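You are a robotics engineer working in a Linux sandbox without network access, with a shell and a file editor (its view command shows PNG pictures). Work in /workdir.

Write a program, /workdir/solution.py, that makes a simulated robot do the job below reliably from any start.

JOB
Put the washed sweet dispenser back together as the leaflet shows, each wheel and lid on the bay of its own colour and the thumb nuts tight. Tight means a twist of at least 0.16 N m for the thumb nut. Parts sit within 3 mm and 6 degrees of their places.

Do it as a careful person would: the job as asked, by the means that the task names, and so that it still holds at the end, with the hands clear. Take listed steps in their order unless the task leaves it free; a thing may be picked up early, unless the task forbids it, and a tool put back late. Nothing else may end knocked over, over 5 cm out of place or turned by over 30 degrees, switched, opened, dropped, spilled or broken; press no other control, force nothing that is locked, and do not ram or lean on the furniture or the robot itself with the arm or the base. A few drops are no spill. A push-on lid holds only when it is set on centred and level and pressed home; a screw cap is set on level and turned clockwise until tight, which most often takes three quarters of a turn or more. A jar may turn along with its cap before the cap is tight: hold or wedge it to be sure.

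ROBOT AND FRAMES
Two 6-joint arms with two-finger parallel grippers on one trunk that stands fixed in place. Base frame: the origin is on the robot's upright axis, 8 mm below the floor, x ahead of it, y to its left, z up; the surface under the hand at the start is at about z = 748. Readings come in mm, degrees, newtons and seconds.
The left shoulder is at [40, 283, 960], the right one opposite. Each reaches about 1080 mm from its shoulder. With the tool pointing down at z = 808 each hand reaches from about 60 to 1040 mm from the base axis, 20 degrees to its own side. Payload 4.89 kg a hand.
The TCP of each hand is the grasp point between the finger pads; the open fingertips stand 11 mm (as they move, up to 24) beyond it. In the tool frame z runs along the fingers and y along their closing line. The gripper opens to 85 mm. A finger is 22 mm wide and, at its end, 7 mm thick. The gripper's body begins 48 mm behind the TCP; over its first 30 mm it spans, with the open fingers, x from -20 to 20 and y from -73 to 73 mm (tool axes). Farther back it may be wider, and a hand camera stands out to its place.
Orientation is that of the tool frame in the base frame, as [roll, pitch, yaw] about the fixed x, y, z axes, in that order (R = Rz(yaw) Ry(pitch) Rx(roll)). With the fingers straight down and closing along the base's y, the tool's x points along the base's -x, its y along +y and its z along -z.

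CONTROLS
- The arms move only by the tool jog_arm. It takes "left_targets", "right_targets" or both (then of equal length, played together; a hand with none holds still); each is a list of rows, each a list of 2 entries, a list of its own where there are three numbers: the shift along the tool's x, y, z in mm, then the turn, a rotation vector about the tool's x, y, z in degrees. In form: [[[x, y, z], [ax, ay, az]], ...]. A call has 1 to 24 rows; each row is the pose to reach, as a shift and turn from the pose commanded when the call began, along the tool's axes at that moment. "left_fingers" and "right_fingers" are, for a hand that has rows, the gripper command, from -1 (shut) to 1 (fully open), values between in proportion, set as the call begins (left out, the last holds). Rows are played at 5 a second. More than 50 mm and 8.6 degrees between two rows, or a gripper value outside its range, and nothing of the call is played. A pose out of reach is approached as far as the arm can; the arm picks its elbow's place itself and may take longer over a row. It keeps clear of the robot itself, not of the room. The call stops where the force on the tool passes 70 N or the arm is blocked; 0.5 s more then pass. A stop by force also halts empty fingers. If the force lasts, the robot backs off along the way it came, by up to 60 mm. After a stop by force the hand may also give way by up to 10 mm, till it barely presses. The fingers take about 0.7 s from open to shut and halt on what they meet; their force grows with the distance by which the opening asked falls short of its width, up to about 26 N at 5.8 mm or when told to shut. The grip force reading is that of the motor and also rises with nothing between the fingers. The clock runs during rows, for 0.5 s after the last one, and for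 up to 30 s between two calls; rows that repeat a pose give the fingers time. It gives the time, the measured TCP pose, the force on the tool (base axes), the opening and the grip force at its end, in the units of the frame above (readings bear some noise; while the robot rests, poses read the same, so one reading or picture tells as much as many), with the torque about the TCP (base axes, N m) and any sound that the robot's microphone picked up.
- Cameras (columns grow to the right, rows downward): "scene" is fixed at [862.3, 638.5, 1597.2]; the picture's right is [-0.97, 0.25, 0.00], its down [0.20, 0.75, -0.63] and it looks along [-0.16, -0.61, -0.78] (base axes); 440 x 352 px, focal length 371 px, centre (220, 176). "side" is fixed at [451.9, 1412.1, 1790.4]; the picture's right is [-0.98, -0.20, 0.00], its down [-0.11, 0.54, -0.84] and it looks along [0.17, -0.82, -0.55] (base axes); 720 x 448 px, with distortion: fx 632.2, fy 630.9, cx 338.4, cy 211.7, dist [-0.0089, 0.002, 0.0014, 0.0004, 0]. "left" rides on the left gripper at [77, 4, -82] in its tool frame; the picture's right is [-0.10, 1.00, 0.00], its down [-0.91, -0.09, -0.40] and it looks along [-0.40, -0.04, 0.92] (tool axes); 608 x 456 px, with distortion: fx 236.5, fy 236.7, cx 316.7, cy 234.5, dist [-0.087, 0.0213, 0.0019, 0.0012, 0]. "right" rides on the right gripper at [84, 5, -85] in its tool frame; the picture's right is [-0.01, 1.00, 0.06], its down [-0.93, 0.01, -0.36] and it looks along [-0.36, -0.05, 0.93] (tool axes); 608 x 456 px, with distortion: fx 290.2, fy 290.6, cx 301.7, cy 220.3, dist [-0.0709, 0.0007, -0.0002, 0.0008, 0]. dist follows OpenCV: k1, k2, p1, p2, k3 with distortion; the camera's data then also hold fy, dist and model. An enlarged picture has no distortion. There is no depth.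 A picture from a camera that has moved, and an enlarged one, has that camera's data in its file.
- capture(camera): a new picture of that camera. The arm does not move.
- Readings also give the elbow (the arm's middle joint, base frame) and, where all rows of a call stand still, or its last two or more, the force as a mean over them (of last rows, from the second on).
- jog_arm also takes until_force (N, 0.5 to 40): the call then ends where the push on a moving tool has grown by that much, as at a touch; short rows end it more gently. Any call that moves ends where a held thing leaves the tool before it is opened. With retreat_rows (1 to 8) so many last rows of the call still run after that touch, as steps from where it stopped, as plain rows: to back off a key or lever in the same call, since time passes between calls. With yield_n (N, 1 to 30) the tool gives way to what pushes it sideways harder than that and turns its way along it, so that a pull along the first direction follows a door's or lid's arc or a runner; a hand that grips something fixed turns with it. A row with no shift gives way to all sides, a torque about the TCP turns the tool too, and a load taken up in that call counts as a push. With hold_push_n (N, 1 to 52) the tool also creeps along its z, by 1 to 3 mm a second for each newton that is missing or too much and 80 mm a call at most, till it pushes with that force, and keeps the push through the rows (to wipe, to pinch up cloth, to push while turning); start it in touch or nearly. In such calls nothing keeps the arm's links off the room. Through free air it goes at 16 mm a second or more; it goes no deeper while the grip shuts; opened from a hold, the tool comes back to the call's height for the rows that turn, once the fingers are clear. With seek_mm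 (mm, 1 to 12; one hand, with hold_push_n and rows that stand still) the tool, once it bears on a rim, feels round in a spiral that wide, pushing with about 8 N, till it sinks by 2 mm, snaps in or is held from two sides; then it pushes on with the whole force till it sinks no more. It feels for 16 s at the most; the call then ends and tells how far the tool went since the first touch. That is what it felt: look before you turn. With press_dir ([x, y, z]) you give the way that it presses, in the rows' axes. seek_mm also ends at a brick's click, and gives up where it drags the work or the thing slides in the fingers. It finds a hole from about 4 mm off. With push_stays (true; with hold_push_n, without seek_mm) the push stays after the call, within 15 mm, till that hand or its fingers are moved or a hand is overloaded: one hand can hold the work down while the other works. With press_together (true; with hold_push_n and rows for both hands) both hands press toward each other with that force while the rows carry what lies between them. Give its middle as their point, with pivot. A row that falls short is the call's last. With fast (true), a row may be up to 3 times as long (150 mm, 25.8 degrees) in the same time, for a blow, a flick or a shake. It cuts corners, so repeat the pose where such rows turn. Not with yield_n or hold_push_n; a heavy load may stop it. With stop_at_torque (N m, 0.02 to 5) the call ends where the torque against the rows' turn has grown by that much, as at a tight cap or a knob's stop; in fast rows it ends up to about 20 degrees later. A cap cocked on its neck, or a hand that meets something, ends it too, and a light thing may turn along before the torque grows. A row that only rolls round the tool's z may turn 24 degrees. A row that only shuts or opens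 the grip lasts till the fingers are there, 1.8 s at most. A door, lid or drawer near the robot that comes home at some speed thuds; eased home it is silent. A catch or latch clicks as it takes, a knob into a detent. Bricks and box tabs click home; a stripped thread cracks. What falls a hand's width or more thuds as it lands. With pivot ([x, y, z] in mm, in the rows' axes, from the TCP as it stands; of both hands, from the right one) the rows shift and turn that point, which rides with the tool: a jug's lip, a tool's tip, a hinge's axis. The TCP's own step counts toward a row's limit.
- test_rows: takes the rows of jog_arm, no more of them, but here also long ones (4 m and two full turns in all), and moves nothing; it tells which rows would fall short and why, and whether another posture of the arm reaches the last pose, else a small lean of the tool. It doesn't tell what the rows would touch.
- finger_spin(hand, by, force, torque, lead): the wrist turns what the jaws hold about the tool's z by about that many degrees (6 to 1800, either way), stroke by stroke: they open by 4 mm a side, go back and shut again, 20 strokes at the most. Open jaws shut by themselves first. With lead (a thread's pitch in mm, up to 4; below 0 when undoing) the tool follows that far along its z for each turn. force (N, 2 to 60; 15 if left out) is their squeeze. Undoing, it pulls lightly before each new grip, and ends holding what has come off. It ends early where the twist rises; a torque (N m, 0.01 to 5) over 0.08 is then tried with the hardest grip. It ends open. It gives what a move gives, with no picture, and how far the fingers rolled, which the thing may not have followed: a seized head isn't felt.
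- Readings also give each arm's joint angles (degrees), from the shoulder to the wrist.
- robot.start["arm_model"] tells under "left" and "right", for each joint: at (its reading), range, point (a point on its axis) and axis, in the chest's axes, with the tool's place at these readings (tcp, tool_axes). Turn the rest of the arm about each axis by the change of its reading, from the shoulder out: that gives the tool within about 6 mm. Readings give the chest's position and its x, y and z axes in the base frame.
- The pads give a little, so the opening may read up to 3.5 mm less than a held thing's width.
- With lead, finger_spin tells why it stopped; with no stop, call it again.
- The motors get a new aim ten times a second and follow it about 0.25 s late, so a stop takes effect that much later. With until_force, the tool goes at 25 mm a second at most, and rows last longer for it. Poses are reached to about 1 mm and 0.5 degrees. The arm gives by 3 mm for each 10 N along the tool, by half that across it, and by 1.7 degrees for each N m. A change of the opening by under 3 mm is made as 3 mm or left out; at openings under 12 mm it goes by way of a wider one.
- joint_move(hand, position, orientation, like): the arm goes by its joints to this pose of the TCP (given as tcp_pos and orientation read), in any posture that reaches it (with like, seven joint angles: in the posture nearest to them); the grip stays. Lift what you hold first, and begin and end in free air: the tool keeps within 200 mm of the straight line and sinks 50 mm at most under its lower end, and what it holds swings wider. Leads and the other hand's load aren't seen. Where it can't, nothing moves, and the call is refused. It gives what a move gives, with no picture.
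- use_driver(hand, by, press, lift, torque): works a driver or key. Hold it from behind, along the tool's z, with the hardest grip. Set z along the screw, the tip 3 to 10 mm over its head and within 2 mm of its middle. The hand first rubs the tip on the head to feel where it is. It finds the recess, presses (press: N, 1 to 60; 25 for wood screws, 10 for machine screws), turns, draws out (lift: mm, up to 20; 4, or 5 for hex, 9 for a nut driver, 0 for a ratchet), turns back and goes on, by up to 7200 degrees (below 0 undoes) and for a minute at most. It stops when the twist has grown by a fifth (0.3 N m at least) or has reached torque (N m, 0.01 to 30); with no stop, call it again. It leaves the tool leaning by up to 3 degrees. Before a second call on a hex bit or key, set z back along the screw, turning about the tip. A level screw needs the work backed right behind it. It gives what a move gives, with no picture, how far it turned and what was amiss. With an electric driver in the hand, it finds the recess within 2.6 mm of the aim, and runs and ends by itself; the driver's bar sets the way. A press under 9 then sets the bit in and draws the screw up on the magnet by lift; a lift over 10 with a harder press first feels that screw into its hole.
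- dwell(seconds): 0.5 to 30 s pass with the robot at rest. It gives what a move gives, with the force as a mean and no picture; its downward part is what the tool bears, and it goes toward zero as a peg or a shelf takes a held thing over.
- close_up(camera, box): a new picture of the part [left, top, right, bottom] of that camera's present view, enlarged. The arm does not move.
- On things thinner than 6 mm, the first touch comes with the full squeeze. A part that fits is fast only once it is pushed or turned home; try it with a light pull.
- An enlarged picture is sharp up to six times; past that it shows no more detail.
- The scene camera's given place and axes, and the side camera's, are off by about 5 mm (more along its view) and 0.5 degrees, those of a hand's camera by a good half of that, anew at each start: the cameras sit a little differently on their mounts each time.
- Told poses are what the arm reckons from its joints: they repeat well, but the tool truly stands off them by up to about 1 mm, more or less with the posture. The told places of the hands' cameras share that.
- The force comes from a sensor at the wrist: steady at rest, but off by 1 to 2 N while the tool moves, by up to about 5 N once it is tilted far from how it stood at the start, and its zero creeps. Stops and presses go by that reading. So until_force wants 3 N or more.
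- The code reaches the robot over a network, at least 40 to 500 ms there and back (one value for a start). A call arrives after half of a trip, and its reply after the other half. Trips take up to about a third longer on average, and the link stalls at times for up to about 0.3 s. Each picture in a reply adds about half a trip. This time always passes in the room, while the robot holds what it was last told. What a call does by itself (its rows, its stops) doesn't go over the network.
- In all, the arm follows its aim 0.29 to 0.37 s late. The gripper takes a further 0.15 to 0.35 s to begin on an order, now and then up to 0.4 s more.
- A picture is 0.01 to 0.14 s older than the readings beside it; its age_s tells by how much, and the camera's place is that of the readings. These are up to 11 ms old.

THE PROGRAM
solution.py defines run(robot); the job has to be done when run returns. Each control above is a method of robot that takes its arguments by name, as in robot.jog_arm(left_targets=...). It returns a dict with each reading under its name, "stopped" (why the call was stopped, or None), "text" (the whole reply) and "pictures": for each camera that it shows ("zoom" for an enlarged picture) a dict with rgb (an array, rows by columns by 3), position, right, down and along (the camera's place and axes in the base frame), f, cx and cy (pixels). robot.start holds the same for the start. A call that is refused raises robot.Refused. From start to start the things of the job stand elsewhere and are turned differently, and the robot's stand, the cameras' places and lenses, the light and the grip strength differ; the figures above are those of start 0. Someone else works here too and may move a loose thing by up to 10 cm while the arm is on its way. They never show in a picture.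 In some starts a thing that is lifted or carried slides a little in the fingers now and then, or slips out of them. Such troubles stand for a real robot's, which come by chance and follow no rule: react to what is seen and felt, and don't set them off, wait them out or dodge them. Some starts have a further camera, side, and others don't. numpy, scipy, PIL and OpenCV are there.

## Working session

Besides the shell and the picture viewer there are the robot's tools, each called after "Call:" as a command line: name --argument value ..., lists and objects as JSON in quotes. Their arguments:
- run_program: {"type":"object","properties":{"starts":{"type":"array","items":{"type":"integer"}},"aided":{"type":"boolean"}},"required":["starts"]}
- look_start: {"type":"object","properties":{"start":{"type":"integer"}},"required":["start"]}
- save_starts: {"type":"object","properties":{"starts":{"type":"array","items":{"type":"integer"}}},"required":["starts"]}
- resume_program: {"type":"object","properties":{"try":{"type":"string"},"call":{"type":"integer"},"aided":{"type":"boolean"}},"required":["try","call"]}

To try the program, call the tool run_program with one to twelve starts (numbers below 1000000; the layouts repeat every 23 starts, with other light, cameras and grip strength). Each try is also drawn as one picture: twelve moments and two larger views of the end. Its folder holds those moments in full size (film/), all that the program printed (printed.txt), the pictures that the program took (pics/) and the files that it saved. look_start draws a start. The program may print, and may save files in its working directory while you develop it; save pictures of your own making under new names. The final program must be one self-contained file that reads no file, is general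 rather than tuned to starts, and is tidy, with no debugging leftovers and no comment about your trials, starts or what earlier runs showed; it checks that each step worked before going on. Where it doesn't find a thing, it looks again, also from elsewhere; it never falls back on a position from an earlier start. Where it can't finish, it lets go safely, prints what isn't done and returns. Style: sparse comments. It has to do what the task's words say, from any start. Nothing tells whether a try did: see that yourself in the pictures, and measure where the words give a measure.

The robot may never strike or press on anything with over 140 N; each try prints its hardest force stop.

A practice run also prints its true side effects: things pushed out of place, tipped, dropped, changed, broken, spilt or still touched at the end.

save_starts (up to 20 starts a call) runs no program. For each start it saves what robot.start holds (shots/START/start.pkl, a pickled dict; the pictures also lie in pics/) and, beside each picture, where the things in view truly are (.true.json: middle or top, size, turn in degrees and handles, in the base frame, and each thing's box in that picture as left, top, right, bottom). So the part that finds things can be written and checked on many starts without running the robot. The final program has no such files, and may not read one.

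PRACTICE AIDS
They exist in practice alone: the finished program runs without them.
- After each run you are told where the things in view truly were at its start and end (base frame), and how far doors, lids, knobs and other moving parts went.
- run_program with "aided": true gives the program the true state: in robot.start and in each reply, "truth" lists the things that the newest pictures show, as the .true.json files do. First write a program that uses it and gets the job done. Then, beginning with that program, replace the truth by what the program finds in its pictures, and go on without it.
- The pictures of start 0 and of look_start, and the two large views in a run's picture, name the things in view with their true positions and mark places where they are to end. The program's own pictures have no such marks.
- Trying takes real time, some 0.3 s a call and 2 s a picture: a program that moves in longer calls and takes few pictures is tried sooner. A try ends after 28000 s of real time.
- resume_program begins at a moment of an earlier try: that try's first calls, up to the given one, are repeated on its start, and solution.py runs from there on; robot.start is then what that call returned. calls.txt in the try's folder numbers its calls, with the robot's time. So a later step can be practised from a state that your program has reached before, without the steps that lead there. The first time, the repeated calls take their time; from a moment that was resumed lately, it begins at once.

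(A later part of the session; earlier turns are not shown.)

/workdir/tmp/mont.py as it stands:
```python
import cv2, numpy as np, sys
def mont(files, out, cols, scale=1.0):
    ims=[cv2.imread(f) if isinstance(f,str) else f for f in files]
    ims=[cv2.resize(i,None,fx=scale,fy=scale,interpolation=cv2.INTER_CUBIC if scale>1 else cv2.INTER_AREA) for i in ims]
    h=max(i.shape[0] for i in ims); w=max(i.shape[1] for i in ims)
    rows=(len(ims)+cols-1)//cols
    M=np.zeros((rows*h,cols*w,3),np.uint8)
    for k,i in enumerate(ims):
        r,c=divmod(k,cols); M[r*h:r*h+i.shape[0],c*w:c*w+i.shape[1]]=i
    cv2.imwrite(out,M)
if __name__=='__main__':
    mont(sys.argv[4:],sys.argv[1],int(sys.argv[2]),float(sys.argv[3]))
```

```bash
cd /workdir && cat src/a_geometry.py src/b_views.py
```

```text
"""Reassembles the sweet dispenser: cups, spouts, wheels, hoppers, lids, thumb nuts.

Lengths are in mm and angles in degrees. A tool pose is (x, y, z, heading, tilt): heading is
the direction of the camera's side, and tilt leans the fingers that way about their closing line.
"""
import heapq
from dataclasses import dataclass, replace

import cv2
import numpy as np
from scipy.ndimage import map_coordinates
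from scipy.optimize import least_squares, minimize
from scipy.spatial.transform import Rotation

UP = np.array([0.0, 0.0, 1.0])
COLOURS = ("red", "yellow", "green")
STEPS = ("cup", "spout", "wheel", "hopper", "lid", "nut")

# The dispenser at scale 1. Its frame starts under the middle ring: x to the back, y to the left.
PITCH = 91.0
PLATE_TOP, RING_TOP, RING_RADIUS = 5.0, 11.4, 26.9
BLOCK_FRONT, BLOCK_BACK, BLOCK_TOP, BLOCK_END = 39.5, 115.5, 85.0, 137.0
RAIL_FRONT, RAIL_TOP, RAIL_SIDE = 31.0, 77.0, 22.0
ROD_X, ROD_RADIUS, ROD_TOP = 77.5, 4.0, 226.5

MAT_HALF = np.array([300.0, 360.0])
LEAFLET_HALF_WIDTH, LEAFLET_SLANT, LEAFLET_LEAN = 200.0, 283.0, 25.0
USUAL_TABLE_Z = 745.0


@dataclass(frozen=True)
class Kind:
    radius: float
    height: float
    width: float  # between the pads
    pad_low: float  # the pads' lowest point, above the part's foot
    seat: tuple  # x and z of its foot on the dispenser
    mouth: float  # z at which its foot meets the ring, rail or rod


KINDS = {
    "cup": Kind(23.7, 36.0, 47.4, 19.0, (0.0, PLATE_TOP), RING_TOP),
    "spout": Kind(27.0, 34.0, 22.6, 7.0, (15.0, 46.5), RAIL_TOP),
    "wheel": Kind(31.0, 19.0, 61.0, 2.5, (ROD_X, BLOCK_TOP), ROD_TOP),
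    "hopper": Kind(30.4, 90.0, 60.8, 62.0, (ROD_X, 104.0), ROD_TOP),
    "lid": Kind(31.0, 24.4, 62.0, 2.5, (ROD_X, 186.6), ROD_TOP),
    "nut": Kind(16.0, 17.0, 30.4, 2.5, (ROD_X, 211.0), ROD_TOP),
}


class Trouble(Exception):
    """A step did not go as planned."""


def wrap(angle, period=360.0):
    return (angle + period / 2) % period - period / 2


def unit(v):
    return v / np.maximum(np.linalg.norm(v, axis=-1, keepdims=True), 1e-9)


def level(heading):
    a = np.radians(heading)
    return np.stack([np.cos(a), np.sin(a), np.zeros_like(a)], -1)


def heading_of(v):
    return np.degrees(np.arctan2(v[..., 1], v[..., 0]))


def turned(yaw):
    ahead = level(np.asarray(yaw, float))
    return np.stack([ahead, np.cross(UP, ahead), np.broadcast_to(UP, ahead.shape)], -1)


def grid(*axes):
    return np.stack(np.meshgrid(*axes, indexing="ij"), -1).reshape(-1, len(axes)).astype(float)


def tool_axes(pose):
    side, tilt = level(pose[..., 3]), np.radians(pose[..., 4:5])
    x = side * np.cos(tilt) + UP * np.sin(tilt)
    z = side * np.sin(tilt) - UP * np.cos(tilt)
    return np.stack([x, np.cross(z, x), z], -1)


def raised(pose, by):
    return pose + np.array([0, 0, by, 0, 0])


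@dataclass
class Frame:
    origin: np.ndarray
    yaw: float
    scale: float = 1.0

    def at(self, local):
        return self.origin + self.scale * np.asarray(local, float) @ turned(self.yaw).T

    def local(self, point):
        return (point - self.origin) @ turned(self.yaw) / self.scale


@dataclass(eq=False)
class Part:
    kind: str
    foot: np.ndarray
    yaw: float = 0.0
    colour: str = None
    score: float = 0.0
    bay: int = None


def bay_y(bay):
    return PITCH * (1 - bay)


# ---------------------------------------------------------------- pictures

class View:
    """A picture with its camera. slip is the camera's shift and turn against its told place."""

    def __init__(self, picture, slip=np.zeros(6), hidden=None):
        self.picture, self.hidden = picture, hidden
        self.rgb = picture.get("rgb")
        told = np.stack([picture[k] for k in ("right", "down", "along")], 1).astype(float)
        self.origin = np.asarray(picture["position"], float) + told @ slip[:3]
        self.axes = told @ Rotation.from_rotvec(slip[3:], degrees=True).as_matrix()

    def project(self, points):
        p = self.picture
        local = (points - self.origin) @ self.axes
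        depth = np.maximum(local[..., 2], 0.4 * np.linalg.norm(local, axis=-1) + 1e-6)
        x, y = local[..., 0] / depth, local[..., 1] / depth
        if p.get("dist") is not None:
            k1, k2, p1, p2, k3 = p["dist"]
            r2 = x * x + y * y
            gain = 1 + r2 * (k1 + r2 * (k2 + r2 * k3))
            x, y = (x * gain + 2 * p1 * x * y + p2 * (r2 + 2 * x * x),
                    y * gain + 2 * p2 * x * y + p1 * (r2 + 2 * y * y))
        return np.stack([p["f"] * x + p["cx"], p.get("fy", p["f"]) * y + p["cy"]], -1)

    def shows(self, uv, margin=1):
        rows, cols = self.rgb.shape[:2]
        u, v = uv[..., 0], uv[..., 1]
        seen = (u >= margin) & (v >= margin) & (u < cols - 1 - margin) & (v < rows - 1 - margin)
        if self.hidden is not None:
            seen &= self.hidden[v.astype(int).clip(0, rows - 1), u.astype(int).clip(0, cols - 1)] == 0
        return seen

    def sample(self, points):
        """Colours at a 2-D array of points, and where they are in view."""
        uv = self.project(points).astype(np.float32)
        rgb = cv2.remap(self.rgb, uv[..., 0], uv[..., 1], cv2.INTER_LINEAR, borderMode=cv2.BORDER_REPLICATE)
        return rgb.astype(np.float32), self.shows(uv)

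    def pixel_size(self, point):
        return np.linalg.norm(point - self.origin) / self.picture["f"]


def floor_points(frame, xs, ys, z=0.0):
    return frame.at(grid(xs, ys, [z])).reshape(len(xs), len(ys), 3)


def colourness(rgb):
    """How red, yellow and green each pixel is, from 0 to 1."""
    r, g, b = np.moveaxis(rgb, -1, 0)
    total = r + g + b + 50
    maps = (r - np.maximum(1.4 * g, b), np.minimum(r, 1.25 * g) - b - 2 * np.maximum(g - r, 0),
            1.5 * (g - np.maximum(r, b)))
    return [np.clip(5 * m / total, 0, 1) for m in maps]


def band(reach, step, inner, outer):
    axis = np.arange(-round(reach / step), round(reach / step) + 1) * step
    r = np.hypot(*np.meshgrid(axis, axis))
    mask = ((r >= inner) & (r < outer)).astype(np.float32)
    return mask / mask.sum()


def peaks(score, reach, floor):
    crest = cv2.dilate(score, np.ones((2 * reach + 1, 2 * reach + 1), np.uint8))
    found = np.argwhere((score >= crest) & (score > floor))
    return sorted(map(tuple, found), key=lambda ij: -score[ij])


# ---------------------------------------------------------------- the room

def find_rings(view, table_z):
    """The best row of three coloured rings: its score, the dispenser's frame, the bays' colours."""
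    xs, ys = np.arange(250, 1150, 2.0), np.arange(-850, 850, 2.0)
    rgb, seen = view.sample(floor_points(Frame(table_z * UP, 0.0), xs, ys, RING_TOP))
    kernel = band(40, 2, 19, 27) - 1.5 * band(40, 2, 0, 14) - band(40, 2, 31, 36)
    maps = [np.pad(np.sqrt(cv2.dilate(cv2.filter2D(m * seen, -1, kernel), None).clip(0)), 60)
            for m in colourness(rgb)]
    yaw, pitch = grid(np.arange(0, 360, 1.0), np.arange(76, 100, 1.5)).T
    di, dj = np.round(level(yaw + 90)[:, :2].T * pitch / 2).astype(int)
    best = (0.0, None, None)
    for middle in range(3):
        left, right = (middle + 2) % 3, (middle + 1) % 3
        for i, j in peaks(maps[middle], 4, 0.2)[:40]:
            score = maps[middle][i, j] * maps[left][i + di, j + dj] * maps[right][i - di, j - dj]
            k = np.argmax(score - 1e-4 * abs(pitch - 87))
            if score[k] <= best[0]:
                continue
            frame = Frame(np.array([xs[i - 60], ys[j - 60], table_z]), yaw[k], pitch[k] / PITCH)
            best = (score[k], frame, [COLOURS[c] for c in (left, middle, right)])
    return best


def blueness(rgb):
    return (rgb[..., 2] - rgb[..., 0]) / (rgb.sum(-1) + 60)


def face_front(views, base, colours):
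    """Turns the frame round unless the bare mat lies before the rings and the block behind them."""
    lead = 0.0
    for view in views:
        sides = [view.sample(floor_points(base, side * np.arange(50, 105, 5.0), np.arange(-120, 121, 5.0)))
                 for side in (-1, 1)]
        if all(seen.mean() > 0.6 for _, seen in sides):
            front, back = (np.percentile(blueness(rgb)[seen], 70) for rgb, seen in sides)
            lead += front - back
    if lead < 0:
        return replace(base, yaw=base.yaw + 180), colours[::-1]
    return base, colours


def best_placing(score, xs, ys, stencil, yaws, window):
    """Slides and turns stencil(x, y) over a map; gives the best x, y and yaw."""
    step = xs[1] - xs[0]
    axis = np.arange(-round(480 / step), round(480 / step) + 1) * step
    offsets = grid(axis, axis, [0]).reshape(len(axis), len(axis), 3)
    allowed = window(*np.meshgrid(xs, ys, indexing="ij"))
    best = (-np.inf,)
    for yaw in yaws:
        local = offsets @ turned(yaw)
        kernel = stencil(local[..., 0], local[..., 1]).astype(np.float32)
        fit = cv2.filter2D(score, -1, kernel / abs(kernel).sum(), borderType=cv2.BORDER_CONSTANT)
        i, j = np.unravel_index(np.argmax(np.where(allowed, fit, -np.inf)), fit.shape)
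        best = max(best, (fit[i, j], xs[i], ys[j], yaw))
    return best[1:]


def find_mat(views, base):
    frame = replace(base, scale=1.0)
    xs, ys = np.arange(-450, 700, 6.0), np.arange(-620, 620, 6.0)
    points = floor_points(frame, xs, ys)
    near = np.linalg.norm(points - frame.at([60, 0, 0]), axis=-1) < 260
    votes, count = np.zeros(near.shape, np.float32), np.zeros(near.shape, np.float32)
    for view in views:
        rgb, seen = view.sample(points)
        blue = blueness(rgb)
        if (seen & near).sum() > 400:
            full = np.percentile(blue[seen & near], 70)
            votes += seen * (np.clip(blue / max(full, 0.04), 0.4, 0.8) - 0.6) * 5
            count += seen

    def border(x, y):
        out = np.maximum(abs(x) - MAT_HALF[0], abs(y) - MAT_HALF[1])
        return -np.sign(out) * (abs(out) < 40)

    x, y, yaw = best_placing(votes / np.maximum(count, 1), xs, ys, border, np.arange(-40, 40.1, 1.0),
                             lambda x, y: np.hypot(x - 110, y) < 170)
    return Frame(frame.at([x, y, 0]), base.yaw + yaw)


def find_leaflet(views, mat):
    """The middle of the leaflet's foot, where the mat ends and white paper begins."""
    xs, ys = np.arange(-20, 380, 3.0), np.arange(-380, 380, 3.0)
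    points = floor_points(mat, xs, ys)
    votes, count = np.zeros(points.shape[:2], np.float32), np.zeros(points.shape[:2], np.float32)
    for view in views:
        rgb, seen = view.sample(points)
        if mat.local(view.origin)[0] < 330 and seen.mean() > 0.1:
            red = rgb[..., 0]
            votes += seen * np.clip(red / max(np.percentile(red[seen], 97), 110), 0.45, 0.8)
            count += seen

    def foot(x, y):
        return np.sign(x) * (abs(x) < 15) * (abs(y) < LEAFLET_HALF_WIDTH)

    score = np.where(count > 0, votes / np.maximum(count, 1) - 0.55, 0).astype(np.float32)
    x, y, yaw = best_placing(score, xs, ys, foot, np.arange(-24, 24.1, 1.0), lambda x, y: (x > 70) & (x < 300) & (abs(y) < 160))
    leaflet = Frame(mat.at([x, y, 0]), mat.yaw + yaw)

    across, lean = np.arange(-400, 400, 4.0), np.radians(LEAFLET_LEAN)
    slant, side = np.meshgrid(np.arange(10, LEAFLET_SLANT - 20, 6.0), across, indexing="ij")
    board = leaflet.at(np.stack([slant * np.sin(lean), side, slant * np.cos(lean)], -1))
    rise = np.zeros(len(across))
    for view in views:
        rgb, seen = view.sample(board)
        if leaflet.local(view.origin) @ [-np.cos(lean), 0, np.sin(lean)] > 120 and seen.mean() > 0.1:
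            paper = rgb[..., 0] / max(np.percentile(rgb[..., 0][seen], 95), 110)
            rise[3:-3] += ((paper[:, 6:] - paper[:, :-6]).clip(-0.3, 0.3) * (seen[:, 6:] & seen[:, :-6])).mean(0)
    width = round(LEAFLET_HALF_WIDTH / 2)
    shift = across[np.argmax(rise[:-width] - rise[width:])] + LEAFLET_HALF_WIDTH
    return replace(leaflet, origin=leaflet.at([0, shift, 0]))
```

```bash
cd /workdir && cat src/c_space.py; cat tmp/lib0.py
```

```text
# ---------------------------------------------------------------- arm and room models

UPPER_ARM, FOREARM, WRIST_OFFSET, WRIST_LINK, TOOL_LENGTH = 425.0, 392.0, 134.0, 100.0, 242.0
PAD_SLACK = 5.0  # the pads may come this much nearer to things than the rest of the hand
TIGHT, ROOMY = 6.0, 14.0


def fingertip(width):
    """How far the pads reach beyond the TCP."""
    return float(np.interp(width, [0, 20, 30, 47, 60, 73, 85], [24.5, 24.6, 24.2, 22.3, 19.7, 16.0, 11.0]))


def beads(start, end, radius, count, xs=(0.0,)):
    line = np.linspace(start, end, count)
    return np.concatenate([np.c_[line + [x, 0, 0], np.full(count, radius)] for x in xs])


class ArmModel:
    """Kinematics of one arm, and its shape as spheres (x, y, z, radius)."""

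    def __init__(self, side, shoulder, camera_middle):
        self.sign = 1.0 if side == "right" else -1.0
        self.shoulder = shoulder
        ring = np.c_[28 * level(np.arange(0, 360, 30.0))[:, :2], np.full(12, -105.0), np.full(12, 11.0)]
        self.body = np.concatenate([
            ring, beads([0, 0, -138], [0, 0, -262], 42, 6),
            beads([0, -16, -58], [0, 16, -58], 10, 4, (-10, 10)), beads([0, -31, -82], [0, 31, -82], 12, 5, (-9, 9)),
            beads([-51, -9, -88], [-51, 9, -88], 7, 3), beads([-46, 0, -98], [-46, 0, -112], 16, 2),
            beads([45, 0, -121], [65, 0, -112], 10, 3), beads(camera_middle - [0, 9, 0], camera_middle + [0, 9, 0], 19, 3)])

    def hand(self, width, opening):
        """Spheres in the tool frame for fingers that move between width and opening."""
        tip, half = fingertip(width), opening / 2
        knuckle = fingertip(opening) - 50
        finger = np.concatenate([
            beads([0, half + 3.5, tip - 3.5], [0, half + 3.5, tip - 34], 3.5 - PAD_SLACK, 5, (-7.5, 0, 7.5)),
            beads([0, half + 7, tip - 13], [0, half + 7, tip - 44], 7 - PAD_SLACK, 5),
            beads([0, half + 20, knuckle], [0, 52 + opening / 7, knuckle - 48], 9, 6, (-6, 6)),
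            beads([0, half + 8, knuckle + 3], [0, 14, -80], 7, 5, (-12, 12))])
        return np.concatenate([self.body, finger, finger * [1, -1, 1, 1]])

    def solve(self, poses):
        """For each pose: whether it is reachable, the swing, elbow and roll angles, the links' spheres."""
        axes = tool_axes(poses)
        x, z = axes[..., 0], axes[..., 2]
        wrist = poses[:, :3] - TOOL_LENGTH * z - self.shoulder
        span = np.hypot(wrist[:, 0], wrist[:, 1])
        swing = heading_of(wrist) - self.sign * np.degrees(np.arcsin(np.minimum(WRIST_OFFSET / span, 1)))
        out = level(swing)
        inward = self.sign * np.cross(UP, out)
        link = unit(self.sign * np.cross(z, inward))
        knuckle = wrist - WRIST_LINK * link
        far, high = (knuckle * out).sum(1), knuckle[:, 2]
        cosine = (far ** 2 + high ** 2 - UPPER_ARM ** 2 - FOREARM ** 2) / (2 * UPPER_ARM * FOREARM)
        bend = np.arccos(cosine.clip(-1, 1))
        lift = np.arctan2(far, high) - np.arctan2(FOREARM * np.sin(bend), UPPER_ARM + FOREARM * np.cos(bend))
        roll = np.degrees(np.arctan2((np.cross(x, link) * z).sum(1), -(link * x).sum(1)))
        elbow = UPPER_ARM * (out * np.sin(lift)[:, None] + UP * np.cos(lift)[:, None])
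        bend, lift = np.degrees(bend), np.degrees(lift)
        ok = ((bend > 9) & (bend < 145) & (abs(roll) < 171) & (lift > -32) & (abs(swing) < 100) & (far > 150)
              & (abs((z * inward).sum(1)) < 0.9))
        near = knuckle - WRIST_OFFSET * inward
        segments = [(138 * inward + 0.3 * elbow, 138 * inward + elbow, 62, 7), (elbow + 80 * inward, elbow + 20 * inward, 62, 2),
                    (elbow, near + 7 * inward, 44, 14), (near - 15 * inward, knuckle, 45, 6),
                    (knuckle - 18 * link, wrist, 45, 5)]
        spheres = [np.c_[a + (b - a) * t + self.shoulder, np.full(len(poses), radius)]
                   for a, b, radius, count in segments for t in np.linspace(0, 1, count)]
        return ok, swing, bend, roll, np.stack(spheres, 1)

    def unwound(self, pose):
        """The pose with the heading that the wrist reaches without passing its stop."""
        swing = self.solve(pose[None])[1][0]
        return np.r_[pose[:3], swing + (pose[3] - swing) % 360, pose[4]]

    @staticmethod
    def placed(poses, spheres):
        centres = poses[:, None, :3] + spheres[:, :3] @ tool_axes(poses).transpose(0, 2, 1)
        return np.concatenate([centres, np.broadcast_to(spheres[:, 3:], centres.shape[:2] + (1,))], -1)


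class Obstacles:
    def __init__(self, floor):
        self.floor, self.posts, self.boxes, self.balls = floor, [], [], None

    def post(self, top, radius):
        self.posts.append((np.asarray(top, np.float32), float(radius)))

    def box(self, frame, low, high, lean=0.0):
        axes = turned(frame.yaw) @ Rotation.from_euler("y", lean, degrees=True).as_matrix()
        low, high = frame.scale * np.array(low), frame.scale * np.array(high)
        self.boxes.append([np.float32(v) for v in (frame.origin + axes @ (low + high) / 2, axes, (high - low) / 2)])

    def gaps(self, spheres):
        """Clearance of each set of spheres (rows) from each obstacle (columns)."""
        spheres = spheres.astype(np.float32)
        centres, radii = spheres[..., :3], spheres[..., 3]
        x, y, z = (np.ascontiguousarray(c) for c in np.moveaxis(centres, -1, 0))
        gaps = [(z - self.floor - radii).min(1)]
        lowest = (z - radii).min()
        for top, radius in self.posts:
            if top[2] + 60 > lowest:
                out = np.maximum(np.sqrt((x - top[0]) ** 2 + (y - top[1]) ** 2) - radius, 0)
                gaps.append((np.sqrt(out ** 2 + np.maximum(z - top[2], 0) ** 2) - radii - 9 * (out + z - top[2] < 0) * (out == 0)).min(1))
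        for middle, axes, half in self.boxes:
            out = np.maximum(abs((centres - middle) @ axes) - half, 0)
            gap = np.sqrt(np.einsum("...i,...i", out, out))
            gaps.append((gap - radii - 9 * (gap == 0)).min(1))
        if self.balls is not None:
            big = spheres[:, spheres[0, :, 3] > 15]
            apart = np.linalg.norm(big[:, :, None, :3] - self.balls[:, :3].astype(np.float32), axis=-1)
            gaps.append((apart - big[:, :, None, 3] - self.balls[:, 3]).min((1, 2)))
        return np.stack(gaps, 1)


def survey_poses(model, obstacles, poses, hand):
    """Reachability and clearances of poses; those out of reach get a negative clearance."""
    ok, _, bend, roll, links = model.solve(poses)
    gaps = np.full((len(poses), 1), -99.0)
    if ok.any():
        held = model.placed(poses[ok], hand)
        found = obstacles.gaps(np.concatenate([links[ok], held], 1))
        big = held[:, (hand[:, 3] > 15) & (hand[:, 2] > -150)]
        own = np.linalg.norm(big[:, :, None, :3] - links[ok][:, None, :23, :3], axis=-1)
        found = np.c_[found, (own - big[:, :, None, 3] - links[ok][:, None, :23, 3]).min((1, 2)) - 15]
        gaps = np.full((len(poses), found.shape[1]), -99.0)
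        gaps[ok] = found
    return gaps, bend, roll


def pose_costs(model, obstacles, poses, hand, rise=0.0, least=TIGHT):
    """How awkward each pose is, with a straight rise above it; inf where it can't be taken."""
    cost = np.zeros(len(poses))
    for height in {0.0, rise}:
        alive = np.isfinite(cost)
        if alive.any():
            gaps, bend, roll = survey_poses(model, obstacles, raised(poses[alive], height), hand)
            more = ((np.maximum(least + 12 - gaps, 0) ** 2).sum(1) / 40 + np.maximum(32 - bend, 0) ** 2 / 90
                    + np.maximum(abs(roll) - 150, 0) / 20)
            cost[alive] += np.where(gaps.min(1) >= least, more, np.inf)
    return cost


def pose_gap(a, b):
    """Roughly how far the hand's parts travel between two poses."""
    d = a - b
    return np.linalg.norm(d[..., :3], axis=-1) + 2.5 * np.hypot(d[..., 3], d[..., 4])


def find_path(model, obstacles, start, goal, hand, rng):
    """Poses and clearances along a free way from start to goal."""
    start, goal = model.unwound(start), model.unwound(goal)
    ends = survey_poses(model, obstacles, np.array([start, goal]), hand)[0].min(1)

    def leg(a, b):
        poses = np.linspace(a, b, int(pose_gap(a, b) / 8) + 2)
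        gaps = survey_poses(model, obstacles, poses, hand)[0].min(1)
        needed = np.minimum(ROOMY, np.minimum(ends[0] + 0.12 * pose_gap(poses, start), ends[1] + 0.12 * pose_gap(poses, goal)))
        return (poses, gaps) if (gaps >= needed - 1).all() else None

    nodes, legs = [start, goal], {}
    for end in (start, goal):
        home = np.r_[unit(model.shoulder[:2] - end[:2]), 0, 0, 0]
        nodes += [raised(end, up) + back * home for up, back in ((50, 0), (120, 0), (220, 0), (70, 50), (160, 90), (260, 160))]
    for attempt in range(8):
        if attempt:
            share = rng.choice([0.0, 1.0, 0.5, rng.random()], (40, 1))
            spread = np.array([50, 50, 0, 25, 0 if abs(start[4] - goal[4]) < 3 else 10]) * (0.6 + 0.4 * attempt)
            fresh = start + share * (goal - start) + spread * rng.normal(size=(40, 5))
            fresh[:, 2] = rng.uniform(min(start[2], goal[2]), max(start[2], goal[2], obstacles.floor + 380) + 30, 40)
            nodes += [model.unwound(p) for p in fresh[survey_poses(model, obstacles, fresh, hand)[0].min(1) > ROOMY]]
        lengths = pose_gap(np.array(nodes)[:, None], np.array(nodes)[None]) + 15
        queue, done = [(0.0, 0.0, 0, (0,))], set()
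        while queue:
            _, so_far, node, way = heapq.heappop(queue)
            if node in done:
                continue
            if node and way[-2:] not in legs:
                legs[way[-2:]] = leg(nodes[way[-2]], nodes[node])
            if node and legs[way[-2:]] is None:
                continue
            if node == 1:
                return [legs[pair] for pair in zip(way, way[1:])]
            done.add(node)
            for other in set(range(len(nodes))) - done:
                total = so_far + lengths[node, other]
                heapq.heappush(queue, (total + lengths[other, 1], total, other, way + (other,)))
    raise Trouble("no free way for the arm")


import numpy as np, cv2, pickle
from scipy.spatial.transform import Rotation as Rot
Z=np.array([0,0,1.])
def unit(v):
    v=np.asarray(v,float); return v/np.linalg.norm(v)
def toolR(az,tilt):
    # az: heading of the tool's x (camera side); tilt>0: fingers lean toward the camera side (camera on top)
    a,t=np.radians(az),np.radians(tilt)
    h=np.array([np.cos(a),np.sin(a),0])
    z=h*np.sin(t)-Z*np.cos(t); x=h*np.cos(t)+Z*np.sin(t)
    return np.stack([x,np.cross(z,x),z],1)
def ik(hand,p,R):
    sg=1 if hand=='right' else -1
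    S=np.array([60,-420*sg,960.])
    W=p-242*R[:,2]-S
    r=np.hypot(W[0],W[1]); a=np.arctan2(W[1],W[0])-sg*np.arcsin(134/r)
    u=np.array([np.cos(a),np.sin(a),0]); n=sg*np.cross(Z,u)
    q5=np.arccos(R[:,2]@n)
    d=unit(sg*np.cross(R[:,2],n))
    W1=W-100*d; x,z=W1@u,W1[2]
    c=(x*x+z*z-425**2-392**2)/(2*425*392)
    if c>1: return None
    q3=np.arccos(c); q2=np.arctan2(x,z)-np.arctan2(392*np.sin(q3),425+392*c)
    phi=np.arctan2(-d[2],d@u)
    q6=sg*np.arctan2(np.cross(-d,R[:,0])@R[:,2],-d@R[:,0])
    return np.degrees([sg*a,q2,0,q3,q2+q3-phi,q5,q6])
class Arm:
    def __init__(s,robot,hand):
        s.robot=robot; s.hand=hand; s.read(robot.start)
    def read(s,r):
        s.r=r; s.p=np.array(r[s.hand+'_tcp_pos']); s.R=Rot.from_euler('xyz',r[s.hand+'_orientation'],degrees=True).as_matrix()
        s.q=np.array(r[s.hand+'_joint angles']); s.F=np.array(r[s.hand+'_contact_force']); s.w=r[s.hand+'_width']; s.T=np.array(r[s.hand+'_wrist_torque'])
    def rows(s,poses,fingers=None,**kw):
        rows=[[(s.R.T@(p-s.p)).tolist(),Rot.from_matrix(s.R.T@R).as_rotvec(degrees=True).tolist()] for p,R in poses]
        kw[s.hand+'_targets']=rows
        if fingers is not None: kw[s.hand+'_fingers']=fingers
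        r=s.robot.jog_arm(**kw); s.read(r)
        if r['stopped']: print('stopped',r['stopped'])
        return r
    def go(s,p,R=None,step=40,fingers=None,**kw):
        p=np.array(p,float); R=s.R if R is None else R
        while True:
            rv=Rot.from_matrix(s.R.T@R).as_rotvec()
            n=int(max(1,np.ceil(np.linalg.norm(p-s.p)/step),np.ceil(np.degrees(np.linalg.norm(rv))/8)))
            m=min(n,20)
            r=s.rows([(s.p+(p-s.p)*k/n,s.R@Rot.from_rotvec(rv*k/n).as_matrix()) for k in range(1,m+1)],fingers,**kw)
            if m==n or r['stopped']: return r
    def grip(s,w):
        return s.rows([(s.p,s.R)]*4,fingers=float(np.clip(w/42.5-1,-1,1)))
    def jm(s,p,R):
        q=ik(s.hand,np.array(p,float),R)
        r=s.robot.joint_move(hand=s.hand,position=list(map(float,p)),orientation=Rot.from_matrix(R).as_euler('xyz',degrees=True).tolist(),like=q.tolist()); s.read(r); return r
def proj(p,P):
    d=np.asarray(P,float)-p['position']; z=d@p['along']; x=d@p['right']/z; y=d@p['down']/z
    if 'dist' in p:
        k1,k2,p1,p2,k3=p['dist']; r2=x*x+y*y; g=1+k1*r2+k2*r2*r2+k3*r2**3
        x,y=x*g+2*p1*x*y+p2*(r2+2*x*x), y*g+p1*(r2+2*y*y)+2*p2*x*y
    return np.stack([p['f']*x+p['cx'],p.get('fy',p['f'])*y+p['cy']],-1)
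def ray(p,uv):
    K=np.array([[p['f'],0,p['cx']],[0,p.get('fy',p['f']),p['cy']],[0,0,1]])
    x,y=cv2.undistortPoints(np.array(uv,float).reshape(1,1,2),K,np.array(p.get('dist',[0]*5),float)).ravel()
    return unit(np.array(p['along'])+x*np.array(p['right'])+y*np.array(p['down']))
def hit(p,uv,z):
    d=ray(p,uv); o=np.array(p['position']); return o+d*(z-o[2])/d[2]
def tri(obs):
    A=np.zeros((3,3));b=np.zeros(3)
    for p,uv in obs:
        d=ray(p,uv); M=np.eye(3)-np.outer(d,d); A+=M; b+=M@np.array(p['position'])
    return np.linalg.solve(A,b)
def loadpic(f):
    import json
    p=json.load(open(f[:-4]+'.json'))
    for k in ('position','right','down','along'): p[k]=np.array(p[k])
    p['rgb']=cv2.imread(f)[...,::-1].copy(); return p
class Eye:
    def __init__(s,robot,arm):
        p=robot.start['pictures'][arm.hand]; s.arm=arm; s.robot=robot; s.p={k:v for k,v in p.items() if k!='rgb'}
        s.t=arm.R.T@(p['position']-arm.p); s.Q=arm.R.T@np.stack([p['right'],p['down'],p['along']],1)
    def cam(s):
        Q=s.arm.R@s.Q
        return dict(s.p,position=s.arm.p+s.arm.R@s.t,right=Q[:,0],down=Q[:,1],along=Q[:,2])
    def zoom(s,P,half):
        pic=s.cam(); u,v=proj(pic,P); w=pic['f']*half/((np.array(P)-pic['position'])@pic['along'])
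        box=[int(max(0,u-w*4/3)),int(max(0,v-w)),int(min(608,u+w*4/3)),int(min(456,v+w))]
        r=s.robot.close_up(camera=s.arm.hand,box=box); return r['pictures']['zoom']
    def pose(s,P,dist,az,tilt,up=8):
        R=toolR(az,tilt); d=s.Q[:,2]*np.cos(np.radians(up))-s.Q[:,1]*np.sin(np.radians(up))
        return np.array(P)-R@(s.t+d*dist),R
```

View /workdir/start0/pics/000_side.png

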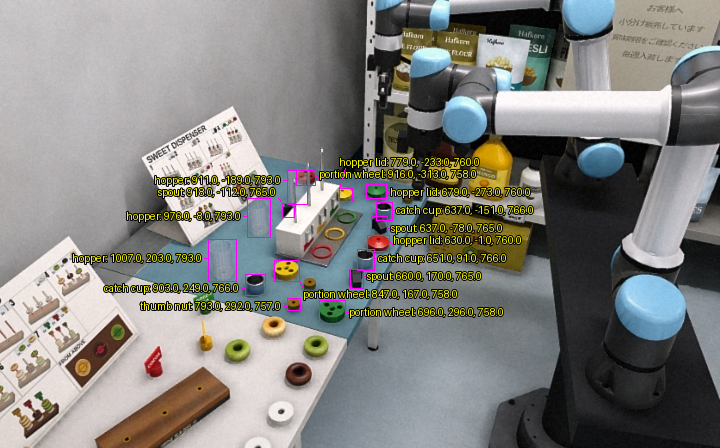

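```bash
cd /workdir && cat tmp/ba.py tmp/t_room.py tmp/ex.py; ls runs/003_start0/pics | head -60; cat shots/0/pics/000_scene.true.json | head -60; ls shots/0 shots/0/pics
```

```text
import sys; sys.path.insert(0,'tmp')
from lib0 import *
from scipy.optimize import least_squares
from scipy.ndimage import map_coordinates
def fix(p,d):
    Q=np.stack([p['right'],p['down'],p['along']],1); U,_,V=np.linalg.svd(Q); Q=U@V
    Q2=Q@Rot.from_rotvec(d[3:]*0.002).as_matrix()
    return dict(p,position=p['position']+Q@d[:3],right=Q2[:,0],down=Q2[:,1],along=Q2[:,2])
def frame(b):
    a=np.radians(b[3]); f=np.array([np.cos(a),np.sin(a),0]); return np.array(b[:3]),np.stack([f,np.cross(Z,f),Z],1)*b[4]
def chroma(im,k):
    r,g,b=np.moveaxis(cv2.GaussianBlur(im.astype('f4'),(0,0),0.8),-1,0); t=r+g+b+30
    return [(r-g)/t,((r+g)/2-b)/t,(g-(r+b)/2)/t][k]
def edges(F,uv,n,L):
    s=np.arange(-L,L+.1,0.5); pts=uv[:,None]+s[None,:,None]*n[:,None]
    pr=map_coordinates(F,[pts[...,1],pts[...,0]],order=1,mode='nearest')
    g=pr[:,:-4]-pr[:,4:]; s=s[2:-2]
    i=np.clip(g.argmax(1),1,len(s)-2); k=np.arange(len(i)); a,b,c=g[k,i-1],g[k,i],g[k,i+1]
    off=s[i]+0.25*(a-c)/np.minimum(a-2*b+c,-1e-6).clip(-9,-1e-6)
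    ok=(b>0.04)&(b>=a)&(b>=c)&(uv>L).all(1)&(uv[:,0]<F.shape[1]-L)&(uv[:,1]<F.shape[0]-L)
    return uv+off[:,None]*n,ok
def ba(views,b0,free_geo=True):
    th=np.arange(48)*np.pi/24; rad=np.stack([np.cos(th),np.sin(th),0*th],1)
    hands=sorted({h for h,_ in views})
    x=np.r_[b0,26.,5.,13.5,np.zeros(6*len(hands))]
    Fs=[[chroma(p['rgb'],k) for k in range(3)] for _,p in views]
    def model(x,k,near):
        O,M=frame(x[:5]); return O+(rad*x[5]+[0,91*(1-k),0]+np.where(near,x[6],x[7])[:,None]*Z)@M.T
    cam=lambda x,i: fix(views[i][1],x[8+6*hands.index(views[i][0]):][:6])
    for L in (25,14,7,4,3):
        obs=[]
        for i in range(len(views)):
            c=cam(x,i); O,M=frame(x[:5])
            for k in range(3):
                P=model(x,k,np.zeros(48,bool)); near=((c['position']-P)*(rad@M.T)).sum(1)>0
                P=model(x,k,near); uv=proj(c,P); t=proj(c,P+np.cross(Z,rad@M.T))-uv; n=np.stack([t[:,1],-t[:,0]],1); n/=np.linalg.norm(n,axis=1)[:,None]
                n*=np.sign(((proj(c,P+rad@M.T)-uv)*n).sum(1))[:,None]
                e,ok=edges(Fs[i][k],uv,n,L); obs.append((i,k,near,e,n,ok))
        def res(x):
            cs=[cam(x,i) for i in range(len(views))]
            return np.concatenate([((proj(cs[i],model(x,k,near))-e)*n).sum(1)[ok] for i,k,near,e,n,ok in obs]+[x[8:]/3,[(x[5]-26)*(1 if L<10 else 30),(x[6]-5)*50,(x[7]-13.5)*(1 if L<10 else 30)]])
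        r=least_squares(res,x,loss='soft_l1',f_scale=0.5); x=r.x
    print(len(r.fun),np.median(abs(r.fun)).round(3),x.round(3))
    return x,[cam(x,i) for i in range(len(views))],hands
if __name__=='__main__':
    np.set_printoptions(suppress=True,linewidth=200)
    log=pickle.load(open('runs/007_start2/log.pkl','rb'))
    V=[(h,z) for h,p,R,z in log]
    b0=[602,-70,741,-81,1.01]
    x,c,hs=ba(V[:7],b0); xr=x
    ba(V[15:],b0)
    ba([V[i] for i in (0,1,4,3)],b0)
    pickle.dump((xr,[fix(z,xr[8:14]) for h,z in V[:15]]),open('tmp/ba2.pkl','wb'))
    for h,p,R,z in log[:3]+log[15:18]:
        Q=np.stack([z['right'],z['down'],z['along']],1); print((R.T@(z['position']-p)).round(2),Rot.from_matrix(R.T@Q).as_rotvec(degrees=True).round(2))
import sys,pickle,json,time,glob; sys.path.insert(0,'tmp')
exec(''.join(open(f).read() for f in ['src/a_geometry.py','src/b_views.py']))
from mont import mont
ims=[]; out={}
for s in sorted(int(d.split('/')[1]) for d in glob.glob('shots/*')):
    st=pickle.load(open(f'shots/{s}/start.pkl','rb')); t0=time.time()
    V=[View(p) for c,p in st['pictures'].items() if c!='side']
    res=[find_rings(v,745.) for v in V]
    sc,base,col=max(res,key=lambda r:r[0])
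    base,col=face_front(V,base,col)
    mat=find_mat(V,base); lf=find_leaflet(V,mat)
    print(s,np.round([r[0] for r in res],2),base.origin,round(wrap(base.yaw)),col,'base in mat',mat.local(base.origin).round()[:2],round(base.yaw-mat.yaw),'leaf',mat.local(lf.origin).round()[:2],round(lf.yaw-mat.yaw),round(time.time()-t0,1))
    out[s]=[(f.origin,f.yaw,f.scale) for f in (base,mat,lf)]
    v=View(st['pictures']['side']); im=v.rgb[...,::-1].copy()
    def poly(P,c): cv2.polylines(im,[v.project(P).round().astype('i4')],True,c,2)
    poly(mat.at([[-300,-360,0],[300,-360,0],[300,360,0],[-300,360,0]]),(0,0,255))
    poly(lf.at([[0,-200,0],[0,200,0],[120,200,256],[120,-200,256]]),(255,0,255))
    ims.append(im)
pickle.dump(out,open('tmp/rooms.pkl','wb'))
mont(ims[:20],'tmp/a.png',5,0.5)
def run(robot):
    A=Arm(robot,'right'); B=Arm(robot,'left'); EA=Eye(robot,A); EB=Eye(robot,B)
    c=np.array([602,-70,741.]); yaw=-81; f=np.array([np.cos(np.radians(yaw)),np.sin(np.radians(yaw)),0]); l=np.cross(Z,f)
    W=lambda a,b,h: c+a*f+b*l+h*Z
    log=[]
    for arm,eye,other,park in ((A,EA,B,[400,450,1100]),(B,EB,A,[350,-450,1150])):
        other.go(other.p+[0,0,40]); other.go(park,toolR(180,0))
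        for az,tilt,dist in [(99,0,340),(180,15,340),(240,20,340),(140,25,340),(99,-30,330),(150,-20,330),(200,-10,340)]:
            if arm is B: az-=0
            p,R=eye.pose(W(20,0,30),dist,az,tilt); p[2]=max(p[2],1020)
            if ik(arm.hand,p,R) is None or abs(ik(arm.hand,p,R)[6])>170: print('skip',az); continue
            arm.go(p,R); z=eye.zoom(W(15,0,30),120); log.append((arm.hand,arm.p,arm.R,z))
        if arm is A:
            for P,half,dist,az,tilt in [(W(38,0,70),26,170,99,22),(W(38,0,70),26,170,99,-35),(W(38,0,70),28,200,150,-30),(W(0,0,12),32,170,99,0),(W(78,0,222),16,140,99,-55),(W(78,0,222),16,140,170,-45),(W(78,91,222),16,140,120,-45),(W(78,-91,222),16,140,120,-45)]:
                p,R=eye.pose(P,dist,az,tilt,up=14 if P[2]<900 else 5); print(p.round(),ik('right',p,R).round())
                if tilt==22: p=p+[0,0,0]+(-f*0); p[2]=1030
                arm.go([arm.p[0],arm.p[1],1050]); arm.go([p[0],p[1],1050],R); arm.go(p,R); z=eye.zoom(P,half); log.append((arm.hand,arm.p,arm.R,z))
            arm.go([arm.p[0],arm.p[1],1080])
    pickle.dump(log,open('log.pkl','wb'))
000_left.json
000_left.png
000_right.json
000_right.png
000_scene.json
000_scene.png
000_side.json
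000_side.png
003_right.json
003_right.png
004_zoom.json
004_zoom.png
005_zoom.json
005_zoom.png
006_zoom.json
006_zoom.png
007_zoom.json
007_zoom.png
008_zoom.json
008_zoom.png
009_zoom.json
009_zoom.png
010_zoom.json
010_zoom.png
011_zoom.json
011_zoom.png
012_zoom.json
012_zoom.png
018_right.json
018_right.png
019_zoom.json
019_zoom.png
024_right.json
024_right.png
025_zoom.json
025_zoom.png
030_right.json
030_right.png
031_zoom.json
031_zoom.png
036_right.json
036_right.png
037_zoom.json
037_zoom.png
040_right.json
040_right.png
041_zoom.json
041_zoom.png
045_right.json
045_right.png
046_zoom.json
046_zoom.png
050_right.json
050_right.png
051_zoom.json
051_zoom.png
{"time_s": 0.0, "things": [{"name": "catch cup", "centre": [637.0, -151.0, 766.0], "size": [48.0, 47.0, 36.0], "yaw": 17.0, "tilt": 0, "foot_top_z": [748.0, 784.0], "box": [217, 129, 233, 147]}, {"name": "spout", "centre": [918.0, -112.0, 765.0], "size": [33.0, 38.0, 34.0], "yaw": 17.0, "tilt": 0, "foot_top_z": [748.0, 782.0], "box": [131, 160, 145, 176]}, {"name": "portion wheel", "centre": [916.0, -313.0, 758.0], "size": [62.0, 62.0, 19.0], "yaw": 168.0, "tilt": 0, "foot_top_z": [748.0, 767.0], "box": [120, 114, 140, 131]}, {"name": "hopper", "centre": [976.0, -8.0, 793.0], "size": [61.0, 61.0, 90.0], "yaw": -56.0, "tilt": 0, "foot_top_z": [748.0, 838.0], "box": [103, 173, 133, 209]}, {"name": "hopper lid", "centre": [630.0, -1.0, 760.0], "size": [62.0, 62.0, 24.0], "yaw": -58.0, "tilt": 0, "foot_top_z": [748.0, 773.0], "box": [231, 166, 252, 185]}, {"name": "catch cup", "centre": [903.0, 249.0, 766.0], "size": [48.0, 47.0, 36.0], "yaw": 23.0, "tilt": 0, "foot_top_z": [748.0, 784.0], "box": [151, 263, 172, 287]}, {"name": "spout", "centre": [660.0, 170.0, 765.0], "size": [33.0, 38.0, 34.0], "yaw": -165.0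, "tilt": 0, "foot_top_z": [748.0, 782.0], "box": [240, 215, 257, 236]}, {"name": "portion wheel", "centre": [847.0, 167.0, 758.0], "size": [62.0, 62.0, 19.0], "yaw": -92.0, "tilt": 0, "foot_top_z": [748.0, 767.0], "box": [166, 230, 192, 255]}, {"name": "hopper", "centre": [911.0, -189.0, 793.0], "size": [61.0, 61.0, 90.0], "yaw": 139.0, "tilt": 0, "foot_top_z": [748.0, 838.0], "box": [121, 123, 147, 158]}, {"name": "hopper lid", "centre": [779.0, -233.0, 760.0], "size": [62.0, 62.0, 24.0], "yaw": -115.0, "tilt": 0, "foot_top_z": [748.0, 773.0], "box": [167, 123, 185, 136]}, {"name": "catch cup", "centre": [651.0, 91.0, 766.0], "size": [48.0, 47.0, 36.0], "yaw": 9.0, "tilt": 0, "foot_top_z": [748.0, 784.0], "box": [235, 190, 253, 210]}, {"name": "spout", "centre": [637.0, -78.0, 765.0], "size": [33.0, 38.0, 34.0], "yaw": -139.0, "tilt": 0, "foot_top_z": [748.0, 782.0], "box": [223, 146, 239, 164]}, {"name": "portion wheel", "centre": [696.0, 296.0, 758.0], "size": [62.0, 62.0, 19.0], "yaw": -34.0, "tilt": 0, "foot_top_z": [748.0, 767.0], "box": [238, 261, 264, 288]}, {"name": "hopper", "centre": [1007.0, 203.0, 793.0], "size": [61.0, 61.0, 90.0], "yaw": 78.0, "tilt": 0, "foot_top_z": [748.0, 838.0], "box": [96, 244, 131, 284]}, {"name": "hopper lid", "centre": [679.0, -273.0, 760.0], "size": [62.0, 62.0, 24.0], "yaw": 142.0, "tilt": 0, "foot_top_z": [748.0, 773.0], "box": [194, 110, 212, 125]}, {"name": "thumb nut", "centre": [793.0, 292.0, 757.0], "size": [32.0, 32.0, 17.0], "yaw": -29.0, "tilt": 0, "foot_top_z": [748.0, 765.0], "box": [205, 275, 218, 290]}]}shots/0:
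pics
start.pkl

shots/0/pics:
000_left.json
000_left.png
000_left.true.json
000_right.json
000_right.png
000_right.true.json
000_scene.json
000_scene.png
000_scene.true.json
000_side.json
000_side.png
000_side.true.json
```

```bash
cd /workdir && python3 tmp/mont.py tmp/a.png 3 1.0 runs/003_start0/pics/00[4-9]_zoom.png runs/003_start0/pics/01[0-2]_zoom.png && python3 tmp/mont.py tmp/b.png 3 1.0 $(for n in 035 064 092 121 149 176; do ls runs/004_start0/pics/${n}_*.png; done)
```

```text
(no output)
```

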